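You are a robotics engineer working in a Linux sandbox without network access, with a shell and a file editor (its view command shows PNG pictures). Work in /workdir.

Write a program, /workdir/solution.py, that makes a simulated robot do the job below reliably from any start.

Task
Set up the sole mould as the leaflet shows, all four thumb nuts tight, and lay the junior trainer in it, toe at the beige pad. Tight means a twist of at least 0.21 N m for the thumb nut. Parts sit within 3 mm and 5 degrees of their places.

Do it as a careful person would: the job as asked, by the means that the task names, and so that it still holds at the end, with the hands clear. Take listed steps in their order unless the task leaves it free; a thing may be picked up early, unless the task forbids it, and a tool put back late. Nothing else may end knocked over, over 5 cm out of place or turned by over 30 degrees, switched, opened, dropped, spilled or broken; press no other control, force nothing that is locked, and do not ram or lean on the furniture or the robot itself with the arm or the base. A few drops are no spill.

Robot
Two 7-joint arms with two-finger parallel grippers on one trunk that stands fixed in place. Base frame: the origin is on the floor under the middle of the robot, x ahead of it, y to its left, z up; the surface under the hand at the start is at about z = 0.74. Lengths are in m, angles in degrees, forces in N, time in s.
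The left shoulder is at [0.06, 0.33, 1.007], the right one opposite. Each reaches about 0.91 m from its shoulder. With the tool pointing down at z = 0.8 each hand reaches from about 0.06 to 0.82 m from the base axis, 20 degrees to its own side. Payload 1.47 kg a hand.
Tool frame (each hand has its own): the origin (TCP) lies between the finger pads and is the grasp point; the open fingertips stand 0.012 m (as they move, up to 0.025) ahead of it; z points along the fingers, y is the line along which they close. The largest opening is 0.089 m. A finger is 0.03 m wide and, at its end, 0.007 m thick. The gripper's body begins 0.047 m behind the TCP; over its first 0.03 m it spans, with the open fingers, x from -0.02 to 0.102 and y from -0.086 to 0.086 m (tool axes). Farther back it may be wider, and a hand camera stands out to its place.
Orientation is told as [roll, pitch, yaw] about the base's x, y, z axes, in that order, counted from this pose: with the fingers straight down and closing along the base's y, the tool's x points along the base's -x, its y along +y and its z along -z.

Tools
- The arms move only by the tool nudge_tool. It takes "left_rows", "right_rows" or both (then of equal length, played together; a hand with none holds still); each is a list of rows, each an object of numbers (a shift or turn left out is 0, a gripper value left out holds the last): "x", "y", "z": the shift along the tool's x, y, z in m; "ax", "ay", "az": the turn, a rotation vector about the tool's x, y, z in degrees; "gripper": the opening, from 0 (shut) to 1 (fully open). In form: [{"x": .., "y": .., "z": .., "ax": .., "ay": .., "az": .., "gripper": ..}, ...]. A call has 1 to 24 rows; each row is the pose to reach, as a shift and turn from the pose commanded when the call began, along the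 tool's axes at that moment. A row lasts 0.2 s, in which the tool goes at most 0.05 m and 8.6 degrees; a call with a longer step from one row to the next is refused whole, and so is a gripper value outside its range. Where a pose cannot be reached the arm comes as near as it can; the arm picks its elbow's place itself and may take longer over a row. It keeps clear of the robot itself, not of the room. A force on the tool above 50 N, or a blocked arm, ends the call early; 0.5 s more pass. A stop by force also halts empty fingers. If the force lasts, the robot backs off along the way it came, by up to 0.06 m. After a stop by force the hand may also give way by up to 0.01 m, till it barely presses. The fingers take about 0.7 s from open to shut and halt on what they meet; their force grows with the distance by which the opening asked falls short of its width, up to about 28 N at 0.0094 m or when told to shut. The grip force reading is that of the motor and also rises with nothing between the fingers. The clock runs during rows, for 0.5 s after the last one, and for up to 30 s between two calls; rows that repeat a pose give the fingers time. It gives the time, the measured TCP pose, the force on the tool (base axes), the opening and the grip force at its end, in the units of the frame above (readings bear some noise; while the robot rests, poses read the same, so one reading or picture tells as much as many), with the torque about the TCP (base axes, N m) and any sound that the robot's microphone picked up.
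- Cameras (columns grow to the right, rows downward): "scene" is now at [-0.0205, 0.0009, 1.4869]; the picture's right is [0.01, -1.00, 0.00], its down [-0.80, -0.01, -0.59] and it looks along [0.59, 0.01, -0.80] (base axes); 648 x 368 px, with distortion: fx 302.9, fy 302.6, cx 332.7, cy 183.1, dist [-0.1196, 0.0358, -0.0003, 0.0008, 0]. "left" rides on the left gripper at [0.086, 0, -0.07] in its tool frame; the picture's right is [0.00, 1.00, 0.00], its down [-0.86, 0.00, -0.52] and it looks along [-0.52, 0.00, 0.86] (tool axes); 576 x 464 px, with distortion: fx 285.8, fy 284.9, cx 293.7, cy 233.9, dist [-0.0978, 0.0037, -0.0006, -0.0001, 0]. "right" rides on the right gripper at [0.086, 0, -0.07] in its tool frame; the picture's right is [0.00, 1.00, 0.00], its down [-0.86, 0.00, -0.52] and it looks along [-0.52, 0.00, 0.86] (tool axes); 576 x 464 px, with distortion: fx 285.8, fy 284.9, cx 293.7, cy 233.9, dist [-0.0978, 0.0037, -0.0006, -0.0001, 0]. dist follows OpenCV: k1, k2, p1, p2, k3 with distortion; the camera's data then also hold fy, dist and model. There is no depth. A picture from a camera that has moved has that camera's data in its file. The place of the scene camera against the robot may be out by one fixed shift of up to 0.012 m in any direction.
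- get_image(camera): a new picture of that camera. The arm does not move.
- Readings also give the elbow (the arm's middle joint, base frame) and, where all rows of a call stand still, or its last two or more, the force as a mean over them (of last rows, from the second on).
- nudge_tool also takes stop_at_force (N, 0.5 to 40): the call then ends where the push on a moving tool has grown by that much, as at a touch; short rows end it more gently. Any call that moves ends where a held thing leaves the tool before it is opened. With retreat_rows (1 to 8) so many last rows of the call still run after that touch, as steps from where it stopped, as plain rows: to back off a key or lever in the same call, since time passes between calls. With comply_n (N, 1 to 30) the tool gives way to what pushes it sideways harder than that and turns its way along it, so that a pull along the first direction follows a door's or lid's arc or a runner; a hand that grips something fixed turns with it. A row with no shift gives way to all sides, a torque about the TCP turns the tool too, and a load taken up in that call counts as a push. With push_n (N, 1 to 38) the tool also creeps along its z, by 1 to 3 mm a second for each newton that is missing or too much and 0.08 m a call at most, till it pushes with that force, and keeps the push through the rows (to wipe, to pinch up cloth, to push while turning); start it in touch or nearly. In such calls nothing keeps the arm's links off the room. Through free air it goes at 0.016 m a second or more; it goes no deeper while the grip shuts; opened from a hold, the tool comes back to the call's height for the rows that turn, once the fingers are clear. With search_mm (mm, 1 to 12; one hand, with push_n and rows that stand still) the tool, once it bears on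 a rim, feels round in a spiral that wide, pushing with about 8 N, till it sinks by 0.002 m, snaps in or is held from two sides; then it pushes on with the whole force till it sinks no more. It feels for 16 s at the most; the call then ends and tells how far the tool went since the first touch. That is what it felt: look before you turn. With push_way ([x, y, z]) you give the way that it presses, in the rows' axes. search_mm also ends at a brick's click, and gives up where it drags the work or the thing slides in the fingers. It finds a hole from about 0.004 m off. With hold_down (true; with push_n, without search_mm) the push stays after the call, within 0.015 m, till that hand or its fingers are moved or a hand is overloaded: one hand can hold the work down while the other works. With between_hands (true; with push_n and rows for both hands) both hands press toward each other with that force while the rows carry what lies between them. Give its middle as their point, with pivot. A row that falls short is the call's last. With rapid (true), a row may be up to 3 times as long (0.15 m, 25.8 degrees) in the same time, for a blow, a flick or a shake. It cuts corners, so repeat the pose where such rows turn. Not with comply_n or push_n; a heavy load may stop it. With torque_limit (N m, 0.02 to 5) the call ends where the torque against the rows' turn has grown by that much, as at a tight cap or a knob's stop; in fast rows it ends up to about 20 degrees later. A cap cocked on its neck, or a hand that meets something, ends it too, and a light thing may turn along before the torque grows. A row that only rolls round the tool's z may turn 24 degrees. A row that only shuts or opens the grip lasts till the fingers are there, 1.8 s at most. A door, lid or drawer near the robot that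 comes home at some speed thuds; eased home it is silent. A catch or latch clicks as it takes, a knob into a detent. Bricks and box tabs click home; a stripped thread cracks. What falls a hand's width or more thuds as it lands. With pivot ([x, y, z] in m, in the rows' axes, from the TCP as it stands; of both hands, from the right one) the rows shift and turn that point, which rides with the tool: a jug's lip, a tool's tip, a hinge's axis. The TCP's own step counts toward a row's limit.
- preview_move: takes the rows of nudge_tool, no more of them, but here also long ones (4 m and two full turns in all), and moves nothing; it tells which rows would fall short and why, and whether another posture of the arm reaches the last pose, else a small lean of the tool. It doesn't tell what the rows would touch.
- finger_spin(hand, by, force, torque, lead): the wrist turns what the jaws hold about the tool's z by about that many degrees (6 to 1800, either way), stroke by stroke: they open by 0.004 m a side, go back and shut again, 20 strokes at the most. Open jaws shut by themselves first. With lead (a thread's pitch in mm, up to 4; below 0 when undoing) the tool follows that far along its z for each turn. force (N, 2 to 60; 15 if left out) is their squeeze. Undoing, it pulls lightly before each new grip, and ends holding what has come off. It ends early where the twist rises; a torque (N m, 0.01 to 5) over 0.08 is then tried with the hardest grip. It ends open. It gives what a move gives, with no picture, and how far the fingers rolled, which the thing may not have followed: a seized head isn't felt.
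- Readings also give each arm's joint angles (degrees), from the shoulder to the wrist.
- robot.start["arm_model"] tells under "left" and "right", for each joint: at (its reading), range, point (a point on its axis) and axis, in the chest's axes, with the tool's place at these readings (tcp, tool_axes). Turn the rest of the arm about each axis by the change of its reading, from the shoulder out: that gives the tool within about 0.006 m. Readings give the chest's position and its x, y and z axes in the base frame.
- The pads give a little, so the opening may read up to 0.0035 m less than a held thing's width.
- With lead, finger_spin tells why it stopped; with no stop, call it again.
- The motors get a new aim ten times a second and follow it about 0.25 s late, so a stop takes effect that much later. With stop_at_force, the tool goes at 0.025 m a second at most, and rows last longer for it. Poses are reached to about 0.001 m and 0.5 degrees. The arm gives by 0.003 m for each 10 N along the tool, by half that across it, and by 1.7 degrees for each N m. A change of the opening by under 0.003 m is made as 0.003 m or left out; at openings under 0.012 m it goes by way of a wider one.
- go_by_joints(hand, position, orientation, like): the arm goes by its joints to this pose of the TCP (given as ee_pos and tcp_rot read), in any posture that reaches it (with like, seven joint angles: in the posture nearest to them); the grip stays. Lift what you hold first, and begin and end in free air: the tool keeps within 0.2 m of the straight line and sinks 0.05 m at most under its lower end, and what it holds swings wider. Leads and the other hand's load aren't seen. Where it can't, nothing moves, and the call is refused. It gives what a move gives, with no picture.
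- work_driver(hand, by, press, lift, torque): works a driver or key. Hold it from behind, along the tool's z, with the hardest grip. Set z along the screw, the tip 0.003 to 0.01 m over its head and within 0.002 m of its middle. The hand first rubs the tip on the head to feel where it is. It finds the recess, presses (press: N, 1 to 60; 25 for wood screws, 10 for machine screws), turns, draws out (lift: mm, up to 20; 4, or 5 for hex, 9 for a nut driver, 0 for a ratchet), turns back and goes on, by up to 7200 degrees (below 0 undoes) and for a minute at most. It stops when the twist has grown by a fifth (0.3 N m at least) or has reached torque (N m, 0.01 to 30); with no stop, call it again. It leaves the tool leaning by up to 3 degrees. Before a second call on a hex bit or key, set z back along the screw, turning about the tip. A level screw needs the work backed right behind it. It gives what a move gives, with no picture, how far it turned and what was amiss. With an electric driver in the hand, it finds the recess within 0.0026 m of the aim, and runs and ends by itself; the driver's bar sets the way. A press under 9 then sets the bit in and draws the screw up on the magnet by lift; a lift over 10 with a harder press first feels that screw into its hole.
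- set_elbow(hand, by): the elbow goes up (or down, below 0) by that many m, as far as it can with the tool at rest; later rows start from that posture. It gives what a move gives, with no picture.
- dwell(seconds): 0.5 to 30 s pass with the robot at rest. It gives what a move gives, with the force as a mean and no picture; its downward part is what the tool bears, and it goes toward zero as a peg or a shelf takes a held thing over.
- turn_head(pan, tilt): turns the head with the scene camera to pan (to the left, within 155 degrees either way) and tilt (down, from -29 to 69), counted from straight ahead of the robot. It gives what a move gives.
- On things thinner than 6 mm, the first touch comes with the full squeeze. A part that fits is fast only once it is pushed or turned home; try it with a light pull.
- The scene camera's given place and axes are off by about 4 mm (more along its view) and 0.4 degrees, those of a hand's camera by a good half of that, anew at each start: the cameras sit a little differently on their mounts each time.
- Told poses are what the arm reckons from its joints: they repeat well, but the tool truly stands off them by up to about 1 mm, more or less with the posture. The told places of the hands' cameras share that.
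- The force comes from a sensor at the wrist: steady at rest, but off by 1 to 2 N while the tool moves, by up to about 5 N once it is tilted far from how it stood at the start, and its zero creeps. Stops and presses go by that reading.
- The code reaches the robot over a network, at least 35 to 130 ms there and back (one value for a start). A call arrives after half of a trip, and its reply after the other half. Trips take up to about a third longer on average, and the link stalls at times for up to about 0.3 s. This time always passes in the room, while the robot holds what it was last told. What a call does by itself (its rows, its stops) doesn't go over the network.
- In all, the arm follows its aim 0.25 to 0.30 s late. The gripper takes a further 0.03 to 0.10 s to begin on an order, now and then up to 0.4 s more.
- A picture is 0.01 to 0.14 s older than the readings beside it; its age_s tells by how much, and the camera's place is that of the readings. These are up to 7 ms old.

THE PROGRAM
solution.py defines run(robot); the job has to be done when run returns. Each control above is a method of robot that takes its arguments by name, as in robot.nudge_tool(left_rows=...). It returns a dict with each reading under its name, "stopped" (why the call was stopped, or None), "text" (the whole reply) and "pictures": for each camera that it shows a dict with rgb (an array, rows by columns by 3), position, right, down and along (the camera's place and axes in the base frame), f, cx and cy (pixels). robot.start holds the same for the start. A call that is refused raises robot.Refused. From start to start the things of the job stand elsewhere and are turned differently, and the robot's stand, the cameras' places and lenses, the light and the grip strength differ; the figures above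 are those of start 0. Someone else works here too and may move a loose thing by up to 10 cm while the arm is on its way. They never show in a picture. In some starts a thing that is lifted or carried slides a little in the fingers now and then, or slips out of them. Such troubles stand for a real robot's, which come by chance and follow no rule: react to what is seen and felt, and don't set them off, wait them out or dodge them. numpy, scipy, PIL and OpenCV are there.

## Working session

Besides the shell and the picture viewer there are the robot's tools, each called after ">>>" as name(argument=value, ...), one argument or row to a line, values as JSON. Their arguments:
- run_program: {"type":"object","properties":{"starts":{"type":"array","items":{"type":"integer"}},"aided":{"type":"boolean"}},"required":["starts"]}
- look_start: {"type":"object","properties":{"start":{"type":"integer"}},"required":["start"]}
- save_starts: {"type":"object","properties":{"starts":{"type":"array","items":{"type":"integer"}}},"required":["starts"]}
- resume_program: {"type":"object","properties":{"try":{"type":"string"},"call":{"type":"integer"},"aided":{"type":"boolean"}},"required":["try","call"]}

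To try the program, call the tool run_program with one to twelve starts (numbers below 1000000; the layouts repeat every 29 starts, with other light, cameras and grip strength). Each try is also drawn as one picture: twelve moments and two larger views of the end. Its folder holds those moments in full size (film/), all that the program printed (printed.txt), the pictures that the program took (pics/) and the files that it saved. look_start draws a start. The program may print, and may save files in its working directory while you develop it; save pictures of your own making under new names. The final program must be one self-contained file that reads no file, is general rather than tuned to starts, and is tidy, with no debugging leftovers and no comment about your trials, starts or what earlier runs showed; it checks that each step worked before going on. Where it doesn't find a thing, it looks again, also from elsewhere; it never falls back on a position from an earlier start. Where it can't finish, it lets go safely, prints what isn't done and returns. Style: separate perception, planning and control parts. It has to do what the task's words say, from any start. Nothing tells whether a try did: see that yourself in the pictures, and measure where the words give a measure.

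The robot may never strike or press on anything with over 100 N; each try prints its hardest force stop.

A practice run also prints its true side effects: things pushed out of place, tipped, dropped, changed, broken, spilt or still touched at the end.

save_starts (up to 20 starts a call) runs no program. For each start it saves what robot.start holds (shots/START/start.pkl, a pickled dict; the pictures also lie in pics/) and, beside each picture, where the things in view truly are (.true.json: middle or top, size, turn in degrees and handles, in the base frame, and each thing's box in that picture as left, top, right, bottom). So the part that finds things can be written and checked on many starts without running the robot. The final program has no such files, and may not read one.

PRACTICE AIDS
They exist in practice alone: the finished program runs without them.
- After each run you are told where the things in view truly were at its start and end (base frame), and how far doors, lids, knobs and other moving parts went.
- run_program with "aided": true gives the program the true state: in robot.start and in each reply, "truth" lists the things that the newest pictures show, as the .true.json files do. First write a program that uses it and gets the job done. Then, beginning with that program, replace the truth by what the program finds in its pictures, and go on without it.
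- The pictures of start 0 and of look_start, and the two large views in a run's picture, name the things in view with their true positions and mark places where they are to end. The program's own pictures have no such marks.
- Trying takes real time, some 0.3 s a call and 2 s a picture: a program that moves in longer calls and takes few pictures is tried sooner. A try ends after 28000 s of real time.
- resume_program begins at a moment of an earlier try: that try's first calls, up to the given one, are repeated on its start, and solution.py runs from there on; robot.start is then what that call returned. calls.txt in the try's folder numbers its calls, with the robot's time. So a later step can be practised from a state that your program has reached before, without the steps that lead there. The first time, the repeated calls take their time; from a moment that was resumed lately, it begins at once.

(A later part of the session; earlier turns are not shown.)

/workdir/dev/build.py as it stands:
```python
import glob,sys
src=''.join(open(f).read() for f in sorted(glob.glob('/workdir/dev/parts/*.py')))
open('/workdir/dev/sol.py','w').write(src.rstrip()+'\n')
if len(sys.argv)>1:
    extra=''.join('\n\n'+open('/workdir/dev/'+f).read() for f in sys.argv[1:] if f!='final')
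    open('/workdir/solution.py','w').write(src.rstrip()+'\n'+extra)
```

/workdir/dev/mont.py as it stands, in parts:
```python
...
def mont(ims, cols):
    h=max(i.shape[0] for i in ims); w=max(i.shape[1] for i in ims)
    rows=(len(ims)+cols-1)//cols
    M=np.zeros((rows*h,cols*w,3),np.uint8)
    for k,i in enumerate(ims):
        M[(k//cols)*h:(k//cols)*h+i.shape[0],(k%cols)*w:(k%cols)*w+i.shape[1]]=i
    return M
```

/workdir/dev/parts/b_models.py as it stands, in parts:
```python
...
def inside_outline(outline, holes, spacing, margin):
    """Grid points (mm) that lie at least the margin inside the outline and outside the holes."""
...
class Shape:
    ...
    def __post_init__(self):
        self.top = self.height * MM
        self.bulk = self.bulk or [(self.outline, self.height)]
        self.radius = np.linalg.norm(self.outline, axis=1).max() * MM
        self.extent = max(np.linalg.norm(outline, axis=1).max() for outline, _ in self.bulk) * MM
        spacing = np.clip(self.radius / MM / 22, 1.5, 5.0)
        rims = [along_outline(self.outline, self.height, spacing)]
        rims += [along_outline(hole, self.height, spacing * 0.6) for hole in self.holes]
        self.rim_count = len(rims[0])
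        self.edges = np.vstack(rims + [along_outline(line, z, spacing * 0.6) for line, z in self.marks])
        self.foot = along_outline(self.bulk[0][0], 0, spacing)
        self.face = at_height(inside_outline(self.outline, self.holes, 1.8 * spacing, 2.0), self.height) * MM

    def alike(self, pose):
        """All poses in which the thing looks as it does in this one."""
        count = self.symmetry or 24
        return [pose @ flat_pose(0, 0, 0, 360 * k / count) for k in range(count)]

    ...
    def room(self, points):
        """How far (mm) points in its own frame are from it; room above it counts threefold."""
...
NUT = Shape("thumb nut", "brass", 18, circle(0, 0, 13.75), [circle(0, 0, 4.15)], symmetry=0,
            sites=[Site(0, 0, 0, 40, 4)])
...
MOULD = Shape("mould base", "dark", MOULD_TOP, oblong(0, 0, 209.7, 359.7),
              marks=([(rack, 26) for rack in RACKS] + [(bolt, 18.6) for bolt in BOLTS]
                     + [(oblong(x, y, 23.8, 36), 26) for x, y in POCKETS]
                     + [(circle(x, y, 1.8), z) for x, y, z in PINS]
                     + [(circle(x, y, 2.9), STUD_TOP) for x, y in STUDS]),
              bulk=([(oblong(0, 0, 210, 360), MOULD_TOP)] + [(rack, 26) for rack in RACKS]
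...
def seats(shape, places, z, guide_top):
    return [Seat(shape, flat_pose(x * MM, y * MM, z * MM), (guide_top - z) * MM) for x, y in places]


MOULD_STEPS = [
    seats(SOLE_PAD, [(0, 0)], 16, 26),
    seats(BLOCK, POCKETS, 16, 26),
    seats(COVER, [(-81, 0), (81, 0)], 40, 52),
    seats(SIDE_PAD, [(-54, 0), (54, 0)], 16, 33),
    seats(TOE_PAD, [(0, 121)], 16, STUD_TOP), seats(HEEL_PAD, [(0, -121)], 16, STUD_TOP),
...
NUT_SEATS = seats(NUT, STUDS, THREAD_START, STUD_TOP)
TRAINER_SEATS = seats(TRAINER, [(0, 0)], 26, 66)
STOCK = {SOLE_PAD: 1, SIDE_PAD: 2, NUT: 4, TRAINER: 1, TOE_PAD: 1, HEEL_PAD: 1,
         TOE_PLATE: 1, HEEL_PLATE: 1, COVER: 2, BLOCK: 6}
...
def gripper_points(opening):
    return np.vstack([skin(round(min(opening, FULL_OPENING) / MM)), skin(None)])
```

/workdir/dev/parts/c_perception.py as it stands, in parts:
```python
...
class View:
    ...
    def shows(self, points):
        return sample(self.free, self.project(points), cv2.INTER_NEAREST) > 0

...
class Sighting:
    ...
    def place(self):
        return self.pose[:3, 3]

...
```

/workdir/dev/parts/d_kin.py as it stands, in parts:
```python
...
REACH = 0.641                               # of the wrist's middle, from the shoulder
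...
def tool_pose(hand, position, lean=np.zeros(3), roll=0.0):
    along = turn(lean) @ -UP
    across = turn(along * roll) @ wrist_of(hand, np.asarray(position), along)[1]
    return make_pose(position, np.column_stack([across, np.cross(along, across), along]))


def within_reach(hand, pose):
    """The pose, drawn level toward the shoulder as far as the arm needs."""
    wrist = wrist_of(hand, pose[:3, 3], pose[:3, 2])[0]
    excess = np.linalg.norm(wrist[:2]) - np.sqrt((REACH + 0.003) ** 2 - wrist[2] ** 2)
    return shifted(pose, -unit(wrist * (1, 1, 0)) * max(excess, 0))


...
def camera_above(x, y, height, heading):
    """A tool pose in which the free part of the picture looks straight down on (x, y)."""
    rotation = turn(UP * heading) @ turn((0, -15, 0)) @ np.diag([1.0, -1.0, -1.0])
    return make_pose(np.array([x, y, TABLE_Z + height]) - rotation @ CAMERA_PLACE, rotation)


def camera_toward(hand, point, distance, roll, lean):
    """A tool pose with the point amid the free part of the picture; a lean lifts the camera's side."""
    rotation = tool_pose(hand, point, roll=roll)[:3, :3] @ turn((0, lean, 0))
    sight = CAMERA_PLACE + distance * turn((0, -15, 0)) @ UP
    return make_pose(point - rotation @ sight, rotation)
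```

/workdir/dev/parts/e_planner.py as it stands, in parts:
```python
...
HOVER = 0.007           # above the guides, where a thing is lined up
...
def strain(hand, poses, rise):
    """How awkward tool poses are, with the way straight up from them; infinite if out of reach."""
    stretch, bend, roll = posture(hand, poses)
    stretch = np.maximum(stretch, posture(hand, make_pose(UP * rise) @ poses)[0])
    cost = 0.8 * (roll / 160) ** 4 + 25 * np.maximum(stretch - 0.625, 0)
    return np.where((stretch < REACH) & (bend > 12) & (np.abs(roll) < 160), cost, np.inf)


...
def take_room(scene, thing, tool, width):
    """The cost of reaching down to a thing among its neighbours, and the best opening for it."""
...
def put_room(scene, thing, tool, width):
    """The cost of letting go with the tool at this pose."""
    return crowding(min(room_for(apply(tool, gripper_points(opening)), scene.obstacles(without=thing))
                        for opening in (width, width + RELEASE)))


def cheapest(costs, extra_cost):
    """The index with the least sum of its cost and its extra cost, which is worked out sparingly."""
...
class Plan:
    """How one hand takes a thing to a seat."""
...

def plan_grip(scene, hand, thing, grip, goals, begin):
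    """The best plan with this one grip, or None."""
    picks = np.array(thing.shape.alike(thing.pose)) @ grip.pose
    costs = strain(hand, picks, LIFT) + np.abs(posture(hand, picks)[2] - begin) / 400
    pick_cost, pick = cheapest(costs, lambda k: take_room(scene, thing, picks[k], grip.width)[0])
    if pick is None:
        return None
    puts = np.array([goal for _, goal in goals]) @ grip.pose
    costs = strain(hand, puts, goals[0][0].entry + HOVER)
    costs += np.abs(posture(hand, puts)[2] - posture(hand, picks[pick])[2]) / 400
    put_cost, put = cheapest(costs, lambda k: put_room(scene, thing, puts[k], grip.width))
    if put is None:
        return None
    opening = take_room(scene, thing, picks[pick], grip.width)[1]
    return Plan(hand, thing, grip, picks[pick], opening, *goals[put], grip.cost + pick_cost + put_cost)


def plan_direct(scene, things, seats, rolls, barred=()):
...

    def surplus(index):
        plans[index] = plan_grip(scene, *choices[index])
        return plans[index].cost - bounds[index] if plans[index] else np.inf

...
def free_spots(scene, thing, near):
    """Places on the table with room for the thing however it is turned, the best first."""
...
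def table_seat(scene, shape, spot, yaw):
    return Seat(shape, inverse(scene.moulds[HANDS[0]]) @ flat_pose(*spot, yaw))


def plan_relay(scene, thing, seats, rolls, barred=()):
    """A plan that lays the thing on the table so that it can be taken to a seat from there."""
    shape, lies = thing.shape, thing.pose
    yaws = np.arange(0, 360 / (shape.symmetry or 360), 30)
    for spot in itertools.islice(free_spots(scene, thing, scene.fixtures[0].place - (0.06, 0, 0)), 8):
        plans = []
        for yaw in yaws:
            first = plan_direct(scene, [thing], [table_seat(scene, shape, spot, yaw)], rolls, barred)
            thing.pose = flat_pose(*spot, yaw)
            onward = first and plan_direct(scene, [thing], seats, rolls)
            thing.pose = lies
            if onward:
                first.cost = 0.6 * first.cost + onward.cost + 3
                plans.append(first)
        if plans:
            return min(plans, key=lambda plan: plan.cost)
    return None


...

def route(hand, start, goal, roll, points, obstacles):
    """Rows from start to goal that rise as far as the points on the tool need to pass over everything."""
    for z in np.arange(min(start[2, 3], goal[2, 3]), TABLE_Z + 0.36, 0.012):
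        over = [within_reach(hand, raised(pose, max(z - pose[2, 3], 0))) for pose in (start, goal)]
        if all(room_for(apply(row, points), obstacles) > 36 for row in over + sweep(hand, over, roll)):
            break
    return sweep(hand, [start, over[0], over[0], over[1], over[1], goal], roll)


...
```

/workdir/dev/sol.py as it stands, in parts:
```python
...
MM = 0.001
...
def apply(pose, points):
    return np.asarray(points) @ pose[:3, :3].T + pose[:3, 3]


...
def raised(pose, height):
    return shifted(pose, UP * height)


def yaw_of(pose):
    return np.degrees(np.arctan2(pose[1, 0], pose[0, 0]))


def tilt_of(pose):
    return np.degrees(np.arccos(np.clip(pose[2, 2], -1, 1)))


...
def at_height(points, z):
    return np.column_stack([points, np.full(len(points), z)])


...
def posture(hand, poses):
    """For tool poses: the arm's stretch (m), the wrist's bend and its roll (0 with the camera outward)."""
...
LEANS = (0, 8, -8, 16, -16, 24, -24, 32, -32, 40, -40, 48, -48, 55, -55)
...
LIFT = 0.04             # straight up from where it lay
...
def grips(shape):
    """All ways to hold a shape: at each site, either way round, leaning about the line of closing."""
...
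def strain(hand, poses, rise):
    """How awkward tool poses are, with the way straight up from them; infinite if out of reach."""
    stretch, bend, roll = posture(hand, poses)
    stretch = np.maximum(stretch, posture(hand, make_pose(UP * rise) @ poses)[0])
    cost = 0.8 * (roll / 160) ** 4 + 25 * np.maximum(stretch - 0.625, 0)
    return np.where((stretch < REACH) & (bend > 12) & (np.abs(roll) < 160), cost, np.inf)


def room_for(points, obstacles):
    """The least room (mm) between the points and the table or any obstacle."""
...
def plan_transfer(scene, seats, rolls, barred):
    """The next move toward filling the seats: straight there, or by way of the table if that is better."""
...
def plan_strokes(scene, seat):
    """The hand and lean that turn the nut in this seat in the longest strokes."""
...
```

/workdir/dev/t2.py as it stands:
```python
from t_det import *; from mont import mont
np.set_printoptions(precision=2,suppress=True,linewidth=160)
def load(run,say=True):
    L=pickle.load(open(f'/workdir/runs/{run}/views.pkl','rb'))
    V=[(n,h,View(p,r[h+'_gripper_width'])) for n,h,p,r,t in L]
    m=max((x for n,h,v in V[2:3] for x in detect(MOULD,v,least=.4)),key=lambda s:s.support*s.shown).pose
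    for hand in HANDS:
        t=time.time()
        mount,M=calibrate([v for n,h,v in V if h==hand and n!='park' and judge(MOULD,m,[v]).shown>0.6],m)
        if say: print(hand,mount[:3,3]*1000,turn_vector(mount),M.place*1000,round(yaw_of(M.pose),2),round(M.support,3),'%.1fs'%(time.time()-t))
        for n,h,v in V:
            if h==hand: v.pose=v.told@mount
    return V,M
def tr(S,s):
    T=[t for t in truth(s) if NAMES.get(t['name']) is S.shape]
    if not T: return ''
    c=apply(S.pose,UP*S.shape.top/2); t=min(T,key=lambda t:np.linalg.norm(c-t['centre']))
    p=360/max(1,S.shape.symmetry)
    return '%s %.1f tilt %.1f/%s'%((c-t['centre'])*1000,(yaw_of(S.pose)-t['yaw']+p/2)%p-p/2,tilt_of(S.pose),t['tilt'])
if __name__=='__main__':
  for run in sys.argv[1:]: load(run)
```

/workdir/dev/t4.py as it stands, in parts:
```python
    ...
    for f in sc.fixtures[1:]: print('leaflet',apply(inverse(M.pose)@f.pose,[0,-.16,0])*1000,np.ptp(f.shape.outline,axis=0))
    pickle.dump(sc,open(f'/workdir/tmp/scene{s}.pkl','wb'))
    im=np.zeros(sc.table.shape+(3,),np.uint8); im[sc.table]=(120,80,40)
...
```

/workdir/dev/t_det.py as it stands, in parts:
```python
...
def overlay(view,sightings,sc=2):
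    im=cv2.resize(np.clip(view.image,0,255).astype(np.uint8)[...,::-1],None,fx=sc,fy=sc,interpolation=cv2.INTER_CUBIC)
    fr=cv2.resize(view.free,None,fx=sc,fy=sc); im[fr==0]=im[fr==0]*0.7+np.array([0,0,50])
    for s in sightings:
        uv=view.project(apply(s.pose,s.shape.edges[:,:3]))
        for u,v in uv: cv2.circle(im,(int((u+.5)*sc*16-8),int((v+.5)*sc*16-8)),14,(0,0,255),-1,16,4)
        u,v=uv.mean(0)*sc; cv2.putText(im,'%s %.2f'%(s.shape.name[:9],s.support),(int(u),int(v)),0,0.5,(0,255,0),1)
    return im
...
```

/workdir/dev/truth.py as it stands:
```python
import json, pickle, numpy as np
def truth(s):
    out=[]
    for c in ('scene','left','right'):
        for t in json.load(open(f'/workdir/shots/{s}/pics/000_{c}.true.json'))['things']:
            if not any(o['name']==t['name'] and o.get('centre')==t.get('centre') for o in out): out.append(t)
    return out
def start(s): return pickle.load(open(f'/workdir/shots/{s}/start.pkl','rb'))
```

View /workdir/start0/pics/000_scene.png

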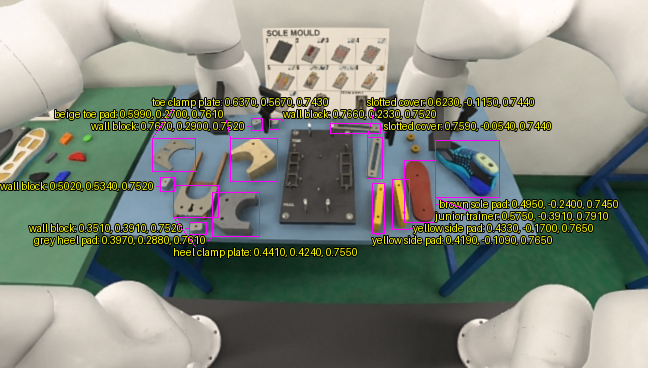

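```bash
cd /workdir/dev; cat t_det.py | head -40; python3 build.py; cat > t5.py <<'EOF'
from t2 import *
def rescene(sc):
    m={s.name:s for s in list(STOCK)+[MOULD]}
    for t in sc.things:
        t.shape=m.get(t.shape.name,t.shape)
    return sc
def simulate(sc,say=True):
    out=[]
    for seats_ in MOULD_STEPS+[NUT_SEATS,TRAINER_SEATS]:
        open_=list(seats_)
        n=0
        while open_:
            t=time.time()
            p=plan_transfer(sc,open_,{'left':0,'right':0},set())
            if p is None or n>8:
                print('   NO PLAN',seats_[0].shape.name,[ (x.place*1000,round(yaw_of(x.pose)),round(tilt_of(x.pose))) for x in sc.loose if x.shape is seats_[0].shape]); 
                for x in [x for x in sc.loose if x.shape is seats_[0].shape]:
                    sc.loose.remove(x); s=open_.pop(); x.pose=sc.moulds['left']@s.pose; sc.fitted[s]=x
                break
            n+=1
            relay=p.seat not in open_
            k=grips(p.thing.shape).index(p.grip); site=k//(2*len(LEANS))
            if say or relay or p.cost>4: print('  %-16s %-5s site %d lean %3d cost %.1f open +%.0f pick %s roll %.0f->%.0f %s %.1fs'%(p.thing.shape.name,p.hand,site,p.grip.lean,p.cost,(p.opening-p.grip.width)*1000,(p.thing.place[:2]*1000).round(),posture(p.hand,p.pick)[2],posture(p.hand,p.goal@p.grip.pose)[2],'RELAY %s'%(p.goal[:2,3]*1000).round() if relay else '',time.time()-t))
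            p.thing.pose=p.goal
            if not relay:
                sc.loose.remove(p.thing); sc.fitted[p.seat]=p.thing; open_.remove(p.seat)
        if seats_ is NUT_SEATS:
            for s in NUT_SEATS:
                t=time.time(); st=plan_strokes(sc,s)
                print('  strokes',st and (st.hand,st.grip.lean,st.heading,st.length),'%.1fs'%(time.time()-t))
if __name__=='__main__':
  for s in sys.argv[1:]:
    sc=rescene(pickle.load(open(f'/workdir/tmp/scene{s}.pkl','rb'))); print('start',s)
    simulate(sc)
EOF
python3 t5.py 1 13
```

```text
import time,sys
from sol import *; from truth import *
NAMES={'brown sole pad':SOLE_PAD,'wall block':BLOCK,'slotted cover':COVER,'yellow side pad':SIDE_PAD,'grey heel pad':HEEL_PAD,'beige toe pad':TOE_PAD,'heel clamp plate':HEEL_PLATE,'toe clamp plate':TOE_PLATE,'junior trainer':TRAINER}
def overlay(view,sightings,sc=2):
    im=cv2.resize(np.clip(view.image,0,255).astype(np.uint8)[...,::-1],None,fx=sc,fy=sc,interpolation=cv2.INTER_CUBIC)
    fr=cv2.resize(view.free,None,fx=sc,fy=sc); im[fr==0]=im[fr==0]*0.7+np.array([0,0,50])
    for s in sightings:
        uv=view.project(apply(s.pose,s.shape.edges[:,:3]))
        for u,v in uv: cv2.circle(im,(int((u+.5)*sc*16-8),int((v+.5)*sc*16-8)),14,(0,0,255),-1,16,4)
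        u,v=uv.mean(0)*sc; cv2.putText(im,'%s %.2f'%(s.shape.name[:9],s.support),(int(u),int(v)),0,0.5,(0,255,0),1)
    return im
if __name__=='__main__':
    out={}
    for s in range(29):
        d=start(s); t=time.time(); V=[View(d['pictures'][h],0.0887) for h in HANDS]
        S=[x for v in V for x in detect(MOULD,v)]
        print(s,[(np.round(x.place[:2],3).tolist(),round(yaw_of(x.pose),1),round(x.support,2),round(x.shown,2)) for x in S],'%.1f'%(time.time()-t))
        if S: out[s]=S[0].pose
    pickle.dump(out,open('/workdir/tmp/moulds.pkl','wb'))
    cv2.imwrite('/workdir/tmp/a.png',np.hstack([overlay(v,S[:1],1.4) for v in V]))
start 1
  sole pad         right site 0 lean   0 cost 0.5 open +15 pick [ 484. -290.] roll 9->37  0.1s
  wall block       left  site 0 lean   0 cost 0.2 open +15 pick [744. 190.] roll -49->-39  0.2s
  wall block       left  site 0 lean   0 cost 0.2 open +15 pick [692. 320.] roll 22->-26  0.2s
  wall block       left  site 0 lean   0 cost 1.1 open +15 pick [674. 404.] roll 50->-24  0.7s
  wall block       left  site 0 lean   0 cost 1.1 open +15 pick [661. 482.] roll -78->-42  0.3s
  wall block       left  site 0 lean  16 cost 1.7 open +15 pick [792. 363.] roll -70->-42  0.3s
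  wall block       right site 1 lean  16 cost 7.0 open +15 pick [755. -91.] roll 56->112 RELAY [500. 144.] 3.9s
  wall block       right site 0 lean   0 cost 2.3 open +7 pick [500. 144.] roll 17->43  1.2s
  slotted cover    right site 0 lean   0 cost 0.2 open +15 pick [ 630. -135.] roll 20->28  0.1s
  slotted cover    right site 0 lean   0 cost 0.3 open +15 pick [ 655. -195.] roll 14->40  0.1s
  yellow side pad  right site 0 lean   0 cost 0.1 open +15 pick [ 420. -143.] roll 17->30  0.1s
  yellow side pad  right site 0 lean   0 cost 0.1 open +15 pick [ 468. -210.] roll 17->39  0.0s
  beige toe pad    left  site 0 lean   8 cost 0.8 open +15 pick [590. 213.] roll 98->66  0.1s
  grey heel pad    left  site 0 lean   0 cost 0.8 open +15 pick [443. 216.] roll -109->48  0.2s
  toe clamp plate  left  site 2 lean   8 cost 2.4 open +15 pick [560. 430.] roll 37->65  0.1s
  heel clamp plate left  site 1 lean   8 cost 1.5 open +15 pick [396. 422.] roll -67->51  0.1s
  thumb nut        right site 0 lean   0 cost 0.0 open +15 pick [ 651. -472.] roll 2->2  0.1s
  thumb nut        right site 0 lean   0 cost 0.0 open +15 pick [ 654. -255.] roll 5->12  0.1s
  thumb nut        right site 0 lean   8 cost 0.1 open +15 pick [ 741. -264.] roll 7->11  0.0s
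  thumb nut        right site 0 lean  24 cost 1.4 open +15 pick [ 867. -254.] roll -12->-18  0.0s
  strokes ('left', 0, np.int64(120), np.int64(270)) 0.8s
  strokes ('right', 0, np.int64(165), np.int64(270)) 0.8s
  strokes ('left', 0, np.int64(105), np.int64(270)) 1.4s
  strokes ('left', 0, np.int64(90), np.int64(270)) 1.5s
  junior trainer   right site 0 lean   0 cost 0.2 open +15 pick [ 471. -426.] roll -30->37  0.0s
start 13
  sole pad         right site 0 lean   0 cost 0.4 open +15 pick [ 528. -249.] roll 11->38  0.1s
  wall block       left  site 0 lean   0 cost 0.0 open +15 pick [731. 501.] roll 0->-19  0.1s
  wall block       left  site 0 lean   0 cost 0.1 open +15 pick [726. 304.] roll 4->-33  0.1s
  wall block       left  site 0 lean   0 cost 0.9 open +15 pick [745. 212.] roll -43->-35  0.5s
  wall block       left  site 0 lean   8 cost 0.9 open +15 pick [766. 443.] roll -3->-19  0.3s
  wall block       left  site 0 lean   8 cost 1.0 open +15 pick [780. 284.] roll 6->-22  0.2s
  wall block       left  site 0 lean   0 cost 1.3 open +15 pick [518. 543.] roll 80->-31  0.2s
  slotted cover    right site 0 lean   0 cost 0.1 open +15 pick [671. -95.] roll 20->29  0.1s
  slotted cover    right site 0 lean   8 cost 0.3 open +15 pick [ 675. -159.] roll 14->43  0.0s
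  yellow side pad  right site 0 lean   0 cost 0.1 open +15 pick [ 481. -149.] roll 18->32  0.1s
  yellow side pad  left  site 0 lean   0 cost 0.1 open +15 pick [471. -84.] roll -36->-22  0.1s
  beige toe pad    left  site 0 lean  24 cost 1.7 open +15 pick [614. 267.] roll 93->77  0.0s
  grey heel pad    right site 0 lean   0 cost 0.2 open +15 pick [484. 246.] roll -36->-46  0.1s
  toe clamp plate  left  site 1 lean  32 cost 21.6 open +15 pick [856. 540.] roll 4->-54 RELAY [ 636. -152.] 1.4s
  toe clamp plate  right site 1 lean   0 cost 7.3 open +15 pick [ 636. -152.] roll 15->-102 RELAY [ 636. -152.] 4.0s
  toe clamp plate  left  site 1 lean  24 cost 3.6 open +15 pick [ 636. -152.] roll 27->76  0.1s
  heel clamp plate left  site 1 lean   0 cost 1.4 open +15 pick [467. 427.] roll 106->56  0.1s
  thumb nut        right site 0 lean   0 cost 0.0 open +15 pick [ 752. -235.] roll -6->-3  0.0s
  thumb nut        right site 0 lean  16 cost 0.5 open +15 pick [ 811. -429.] roll 8->2  0.0s
  thumb nut        right site 0 lean  24 cost 1.1 open +15 pick [ 837. -195.] roll -7->-4  0.0s
   NO PLAN thumb nut [(array([ 910.9 , -179.56,  739.97]), 0, 0)]
  strokes ('left', 16, np.int64(45), np.int64(120)) 0.4s
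  strokes ('left', 24, np.int64(30), np.int64(90)) 0.4s
  strokes ('left', 0, np.int64(105), np.int64(270)) 1.4s
  strokes ('left', 0, np.int64(105), np.int64(270)) 1.4s
  junior trainer   right site 0 lean   0 cost 1.1 open +15 pick [ 578. -422.] roll -131->38  0.0s
```

```bash
cd /workdir/dev; cat > t6.py <<'EOF'
from t5 import *
V,M=load('007_start13',False)
sc=rescene(pickle.load(open(f'/workdir/tmp/scene13.pkl','rb')))
sv=[v for n,h,v in V if n=='survey']
cv2.imwrite('/workdir/tmp/a.png',mont([overlay(v,[t for t in sc.things if v.shows(apply(t.pose,t.shape.face)).mean()>.2],1.5) for v in sv[4:6]],2))
nut=max([t for t in sc.loose if t.shape is NUT],key=lambda t:t.place[0])
for g in grips(NUT)[:15]:
    picks=np.array(NUT.alike(nut.pose))@g.pose
    c=strain('right',picks,LIFT)
    print(g.lean,np.isfinite(c).sum(),posture('right',picks)[0].min(),[(round(posture('right',picks[k])[2]),[round(room_for(apply(picks[k],gripper_points(g.width+.01)),[o]),1) for o in sc.fixtures[1:]+[nut]]) for k in np.nonzero(np.isfinite(c))[0]])
EOF
python3 t6.py
```

```text
0 0 0.7883835465361806 []
8 0 0.7523133857705715 []
-8 0 0.7523133857705715 []
16 0 0.7186927066278542 []
-16 0 0.7186927066278542 []
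24 0 0.6887535471010456 []
-24 0 0.6887535471010456 []
32 0 0.6651738741460987 []
-32 0 0.6651738741460986 []
40 0 0.647663103504355 []
-40 0 0.6476631035043552 []
48 0 0.6356682522473616 []
-48 0 0.6356682522473617 []
55 1 0.6312497580414204 [(55, [np.float64(0.0), np.float64(4.5)])]
-55 1 0.6312497580414205 [(-125, [np.float64(-77.7), np.float64(-77.7)])]
```

View /workdir/tmp/a.png

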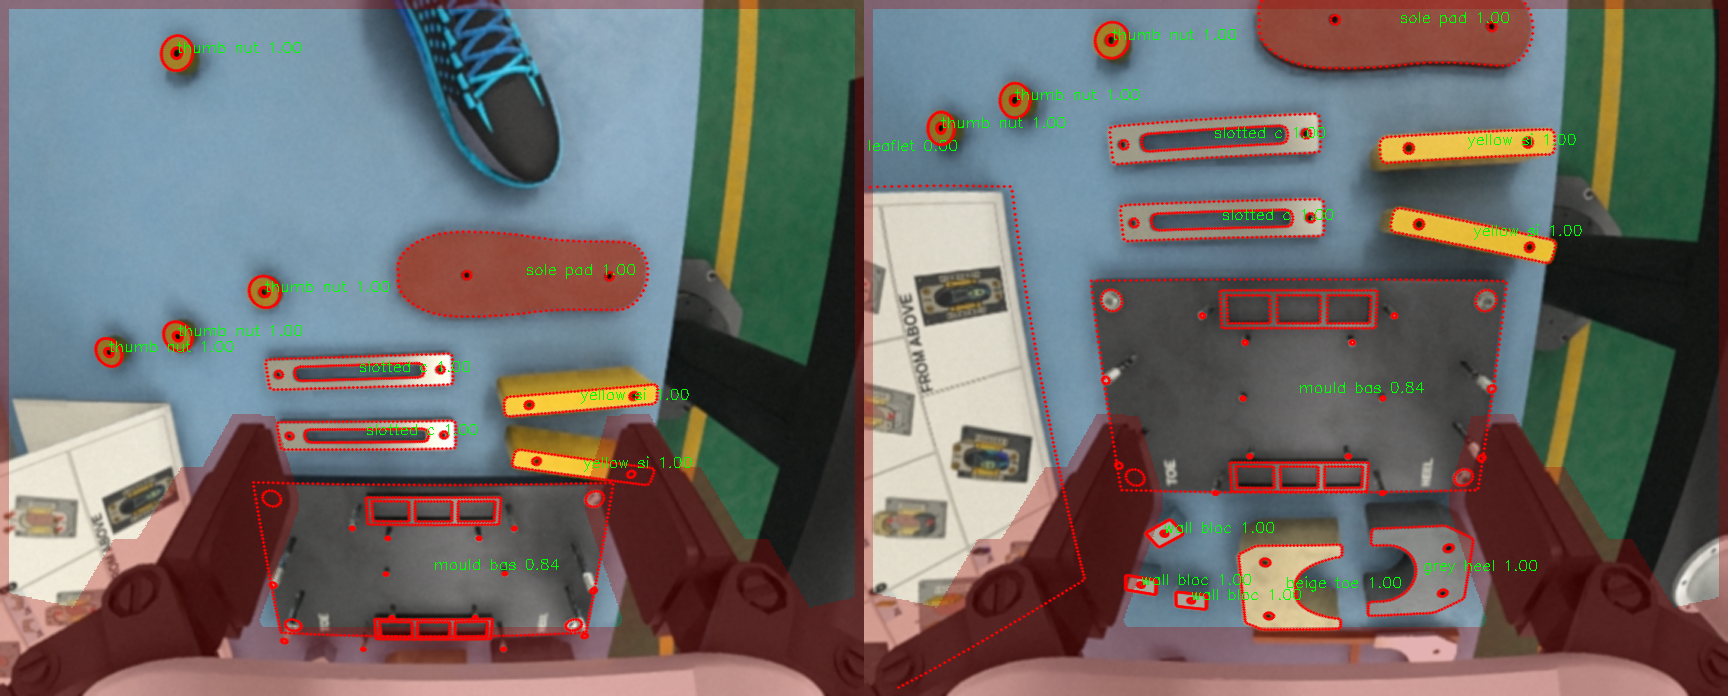

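```bash
cd /workdir/dev; python3 - <<'EOF'
import re
p='parts/e_planner.py'; s=open(p).read()
s=s.replace('''    cost = 0.8 * (roll / 160) ** 4 + 25 * np.maximum(stretch - 0.625, 0)
    return np.where((stretch < REACH) & (bend > 12) & (np.abs(roll) < 160), cost, np.inf)''','''    cost = 0.8 * (roll / 160) ** 4 + 25 * np.maximum(stretch - 0.625, 0) + 0.3 * np.maximum(15 - bend, 0)
    return np.where((stretch < REACH) & (bend > 3) & (np.abs(roll) < 160), cost, np.inf)''')
a=s.index('def plan_grip'); b=s.index('    def surplus')
s=s[:a]+'''def seat_poses(scene, hand, seats):
    return [(seat, goal) for seat in seats for goal in seat.shape.alike(scene.moulds[hand] @ seat.pose)]


def plan_put(scene, hand, thing, grip, seats, roll):
    """The best seat for a thing held in this grip, as (cost, seat, the thing's pose there), or None."""
    goals = seat_poses(scene, hand, seats)
    puts = np.array([goal for _, goal in goals]) @ grip.pose
    costs = strain(hand, puts, seats[0].entry + HOVER) + np.abs(posture(hand, puts)[2] - roll) / 400
    cost, best = cheapest(costs, lambda k: put_room(scene, thing, puts[k], grip.width))
    return None if best is None else (cost, *goals[best])


def plan_grip(scene, hand, thing, grip, seats, roll):
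    """The best plan with this one grip, or None."""
    picks = np.array(thing.shape.alike(thing.pose)) @ grip.pose
    costs = strain(hand, picks, LIFT) + np.abs(posture(hand, picks)[2] - roll) / 400
    cost, best = cheapest(costs, lambda k: take_room(scene, thing, picks[k], grip.width)[0])
    put = best is not None and plan_put(scene, hand, thing, grip, seats, posture(hand, picks[best])[2])
    if not put:
        return None
    opening = take_room(scene, thing, picks[best], grip.width)[1]
    return Plan(hand, thing, grip, picks[best], opening, put[1], put[2], grip.cost + cost + put[0])


def plan_direct(scene, things, seats, rolls, barred=()):
    """The best way to take one of the things to one of the seats; rolls holds the hands on offer."""
    shape = seats[0].shape
    tools = np.array([grip.pose for grip in grips(shape)])[:, None]
    choices, bounds, plans = [], [], {}
    for hand in rolls:
        goals = np.array([goal for _, goal in seat_poses(scene, hand, seats)])
        put = strain(hand, goals @ tools, seats[0].entry + HOVER).min(1)
        for thing in things:
            pick = strain(hand, np.array(shape.alike(thing.pose)) @ tools, LIFT).min(1)
            for grip, cost in zip(grips(shape), pick + put):
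                if (hand, thing, grip) not in barred:
                    choices.append((hand, thing, grip, seats, rolls[hand]))
                    bounds.append(grip.cost + cost)

'''+s[b:]
s=s.replace('''def route(hand''','''def plan_set_down(scene, hand, thing, grip, roll):
    """A place on the table near a thing that is held in this grip, as plan_put gives it."""
    for spot in itertools.islice(free_spots(scene, thing, thing.place), 25):
        spots = [table_seat(scene, thing.shape, spot, yaw) for yaw in table_yaws(thing.shape)]
        if put := plan_put(scene, hand, thing, grip, spots, roll):
            return put
    return None


def lifted_clear(pose, points, obstacles, room=24):
    """The tool's pose, raised until the points on the tool have this much room."""
    while room_for(apply(pose, points), obstacles) < room:
        pose = raised(pose, 0.004)
    return pose


def route(hand''')
s=s.replace('''def plan_relay(''','''def table_yaws(shape):
    return np.arange(0, 360 / (shape.symmetry or 360), 30)


def plan_relay(''')
s=s.replace('''    yaws = np.arange(0, 360 / (shape.symmetry or 360), 30)
''','').replace('for yaw in yaws:\n            first','for yaw in table_yaws(shape):\n            first')
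open(p,'w').write(s)

p='parts/b_models.py'; s=open(p).read()
s=s.replace('''        self.face = at_height(inside_outline(self.outline, self.holes, 1.8 * spacing, 2.0), self.height) * MM
''','''        self.face = at_height(inside_outline(self.outline, self.holes, 1.8 * spacing, 2.0), self.height) * MM
        self.underside = np.vstack([self.foot[:, :3], self.face * (1, 1, 0)])
''')
open(p,'w').write(s)

p='parts/d_kin.py'; s=open(p).read()
s=s.rstrip()+'''


def side_of(hand):
    return 1 if hand == "left" else -1


def parking_pose(hand):
    return tool_pose(hand, (0.51, 0.56 * side_of(hand), 1.03))


def survey_poses(hand):
    """Views of this hand's half of the table, from its end to the middle."""
    side = side_of(hand)
    return [camera_above(0.6, side * y + 0.03, 0.38, 90 * side) for y in (0.52, 0.32, 0.12)]


def calibration_poses(hand, point):
    """Views of a point at very different rolls, leans and distances."""
    ways = ((0.24, 135, 0), (0.26, 70, 28), (0.21, 0, 0), (0.26, -70, 28), (0.24, -135, 0))
    return [camera_toward(hand, point, distance, roll * side_of(hand), lean) for distance, roll, lean in ways]


def search_poses(hand, point):
    """Views of a point from several sides."""
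    ways = ((0.27, 0, 15), (0.25, 70, 5), (0.25, -70, 5))
    return [within_reach(hand, camera_toward(hand, point, *way)) for way in ways]


'''
open(p,'w').write(s)
EOF
python3 - <<'EOF'
import sys; sys.path.insert(0,'/workdir/dev')
from truth import *
print(sorted({round(t['centre'][2],4) for s in range(29) for t in truth(s) if t['name']=='wall block'}))
print([ (start(s)['left_ee_pos'][2],start(s)['right_ee_pos'][2]) for s in range(0,29,4)])
print(truth(0)[0]); print(start(0).keys())
EOF
ls /workdir/runs /workdir/runs/006_start0 /workdir/runs/006_start0/pics | head -60; tail -30 /workdir/runs/006_start0/printed.txt | cut -c1-600
```

```text
[0.752]
[(1.0719, 1.0937), (1.0323, 1.0306), (1.1188, 1.1022), (1.0899, 1.0682), (1.0651, 1.0279), (1.0891, 1.0336), (1.1062, 1.0743), (1.0277, 1.0916)]
{'name': 'brown sole pad', 'centre': [0.495, -0.24, 0.745], 'size': [0.073, 0.219, 0.01], 'yaw': -90.0, 'tilt': 0, 'foot_top_z': [0.74, 0.75], 'box': [404, 160, 435, 222]}
dict_keys(['stopped', 'text', 'time', 'left_ee_pos', 'left_tcp_rot', 'left_force', 'left_ft_torque', 'left_gripper_width', 'left_finger_force', 'left_joint angles', 'left_elbow', 'right_ee_pos', 'right_tcp_rot', 'right_force', 'right_ft_torque', 'right_gripper_width', 'right_finger_force', 'right_joint angles', 'right_elbow', 'chest position', 'chest axes', 'head pan, tilt', 'pictures', 'arm_model'])
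/workdir/runs:
002_start1
004_start0
005_start0
006_start0
007_start1
007_start13
007_start20
007_start9

/workdir/runs/006_start0:
calls.txt
film
film.png
pics
printed.txt
solution.py
views.pkl

/workdir/runs/006_start0/pics:
000_left.json
000_left.png
000_right.json
000_right.png
000_scene.json
000_scene.png
004_right.json
004_right.png
006_right.json
006_right.png
009_right.json
009_right.png
011_right.json
011_right.png
051_right.json
051_right.png
060_right.json
060_right.png
063_right.json
063_right.png
066_right.json
066_right.png
069_right.json
069_right.png
072_right.json
072_right.png
075_right.json
075_right.png
077_right.json
077_right.png
080_right.json
080_right.png
hop [ 0.51 -0.07  0.73  0.15 -0.12  0.12]
hop [0.57 0.15 1.01 0.29 0.02 0.18]
hop [ 0.64  0.57  0.21  0.19 -0.11  0.07]
hop [ 0.58  0.34  0.55  0.07 -0.22 -0.04]
hop [ 0.7   0.03  0.74  0.08 -0.1  -0.3 ]
hop [ 0.76 -0.22  0.01  0.15 -0.1  -0.01]
hop6 [ 0.63 -0.27  0.79 -0.19 -0.04 -0.13]
hop6 [ 0.27 -0.41  0.31 -0.12  0.16 -0.02]
hop6 [ 0.59  0.58 -0.13  0.07  0.01 -0.08]
hop6 [ 0.7   0.72  0.43  0.23 -0.07 -0.04]
hop6 [ 0.78  0.25 -0.12  0.07  0.12 -0.1 ]
hop6 [ 0.04  0.89 -0.04  0.1  -0.23 -0.  ]
[(array([ 0.71, -0.24,  0.74]), np.float64(1.0)), (array([ 0.75, -0.34,  0.74]), np.float64(1.0)), (array([ 0.65, -0.25,  0.74]), np.float64(0.9424641132354736))]
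down t 55.4 p [0.6524, -0.2491, 0.7693] F [0.0, -0.3, 0.3] T [0.03, 0.0, 0.01] w 0.044 0.0 None []
closed t 56.4 p [0.6522, -0.2483, 0.769] F [0.4, 0.0, 0.4] T [0.03, 0.01, 0.0] w 0.0267 27.6 None []
lifted t 57.7 p [0.6518, -0.2482, 0.8696] F [0.1, 0.2, -0.6] T [-0.02, 0.02, -0.01] w 0.0267 27.8 None []
held [ 0.  0. 29.] [ 0.85 -0.58 30.04] 0.9793103448275863 0.12141280080941996
off [-0.27 -0.18  4.71]
touch t 65.2 p [0.4064, 0.0296, 0.8428] F [-0.1, 0.3, 0.4] T [0.01, 0.02, -0.01] w 0.0267 28.0 stopped in row 8 (right hand): the force on the tool changed by as much as was asked; the commanded pose now lies on the row's line, as far along as the tool got []
off [-0.03  0.46 -6.89]
spin t 84.4 p [0.4067, 0.0296, 0.841] F [0.3, -0.1, 0.5] T [0.01, 0.04, 0.0] w 0.0412 0.0 None ['fingers rolled: 360.0', 'strokes: 3']
nut [-0.49  0.42 -8.37] 1.0
spin t 112.4 p [0.4066, 0.0298, 0.84] F [0.4, -0.1, 0.4] T [0.01, 0.06, -0.01] w 0.0412 0.0 None ['fingers rolled: 360.0', 'strokes: 3']
nut [-0.58  0.42 -8.82] 1.0
spin t 172.6 p [0.4069, 0.0301, 0.8371] F [0.6, -0.2, 0.5] T [0.03, 0.1, 0.0] w 0.0412 0.1 None ['fingers rolled: 890.0', 'strokes: 6']
nut [ -0.16   0.08 -12.18] 1.0
spin t 226.7 p [0.4069, 0.0301, 0.8341] F [0.4, -0.1, 0.4] T [0.0, 0.07, 0.0] w 0.0412 0.0 the twist at the wrist rose to the torque asked for ['fingers rolled: 533.0', 'strokes: 6']
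nut [ -0.17   0.21 -14.58] 0.9894736842105263
spin t 238.4 p [0.4072, 0.0303, 0.8338] F [0.3, -0.3, 0.2] T [0.04, 0.06, 0.0] w 0.0412 0.1 the twist at the wrist rose to the torque asked for ['fingers rolled: 1.0', 'strokes: 2']
nut [ -0.01   0.04 -14.41] 0.9894736842105263
```

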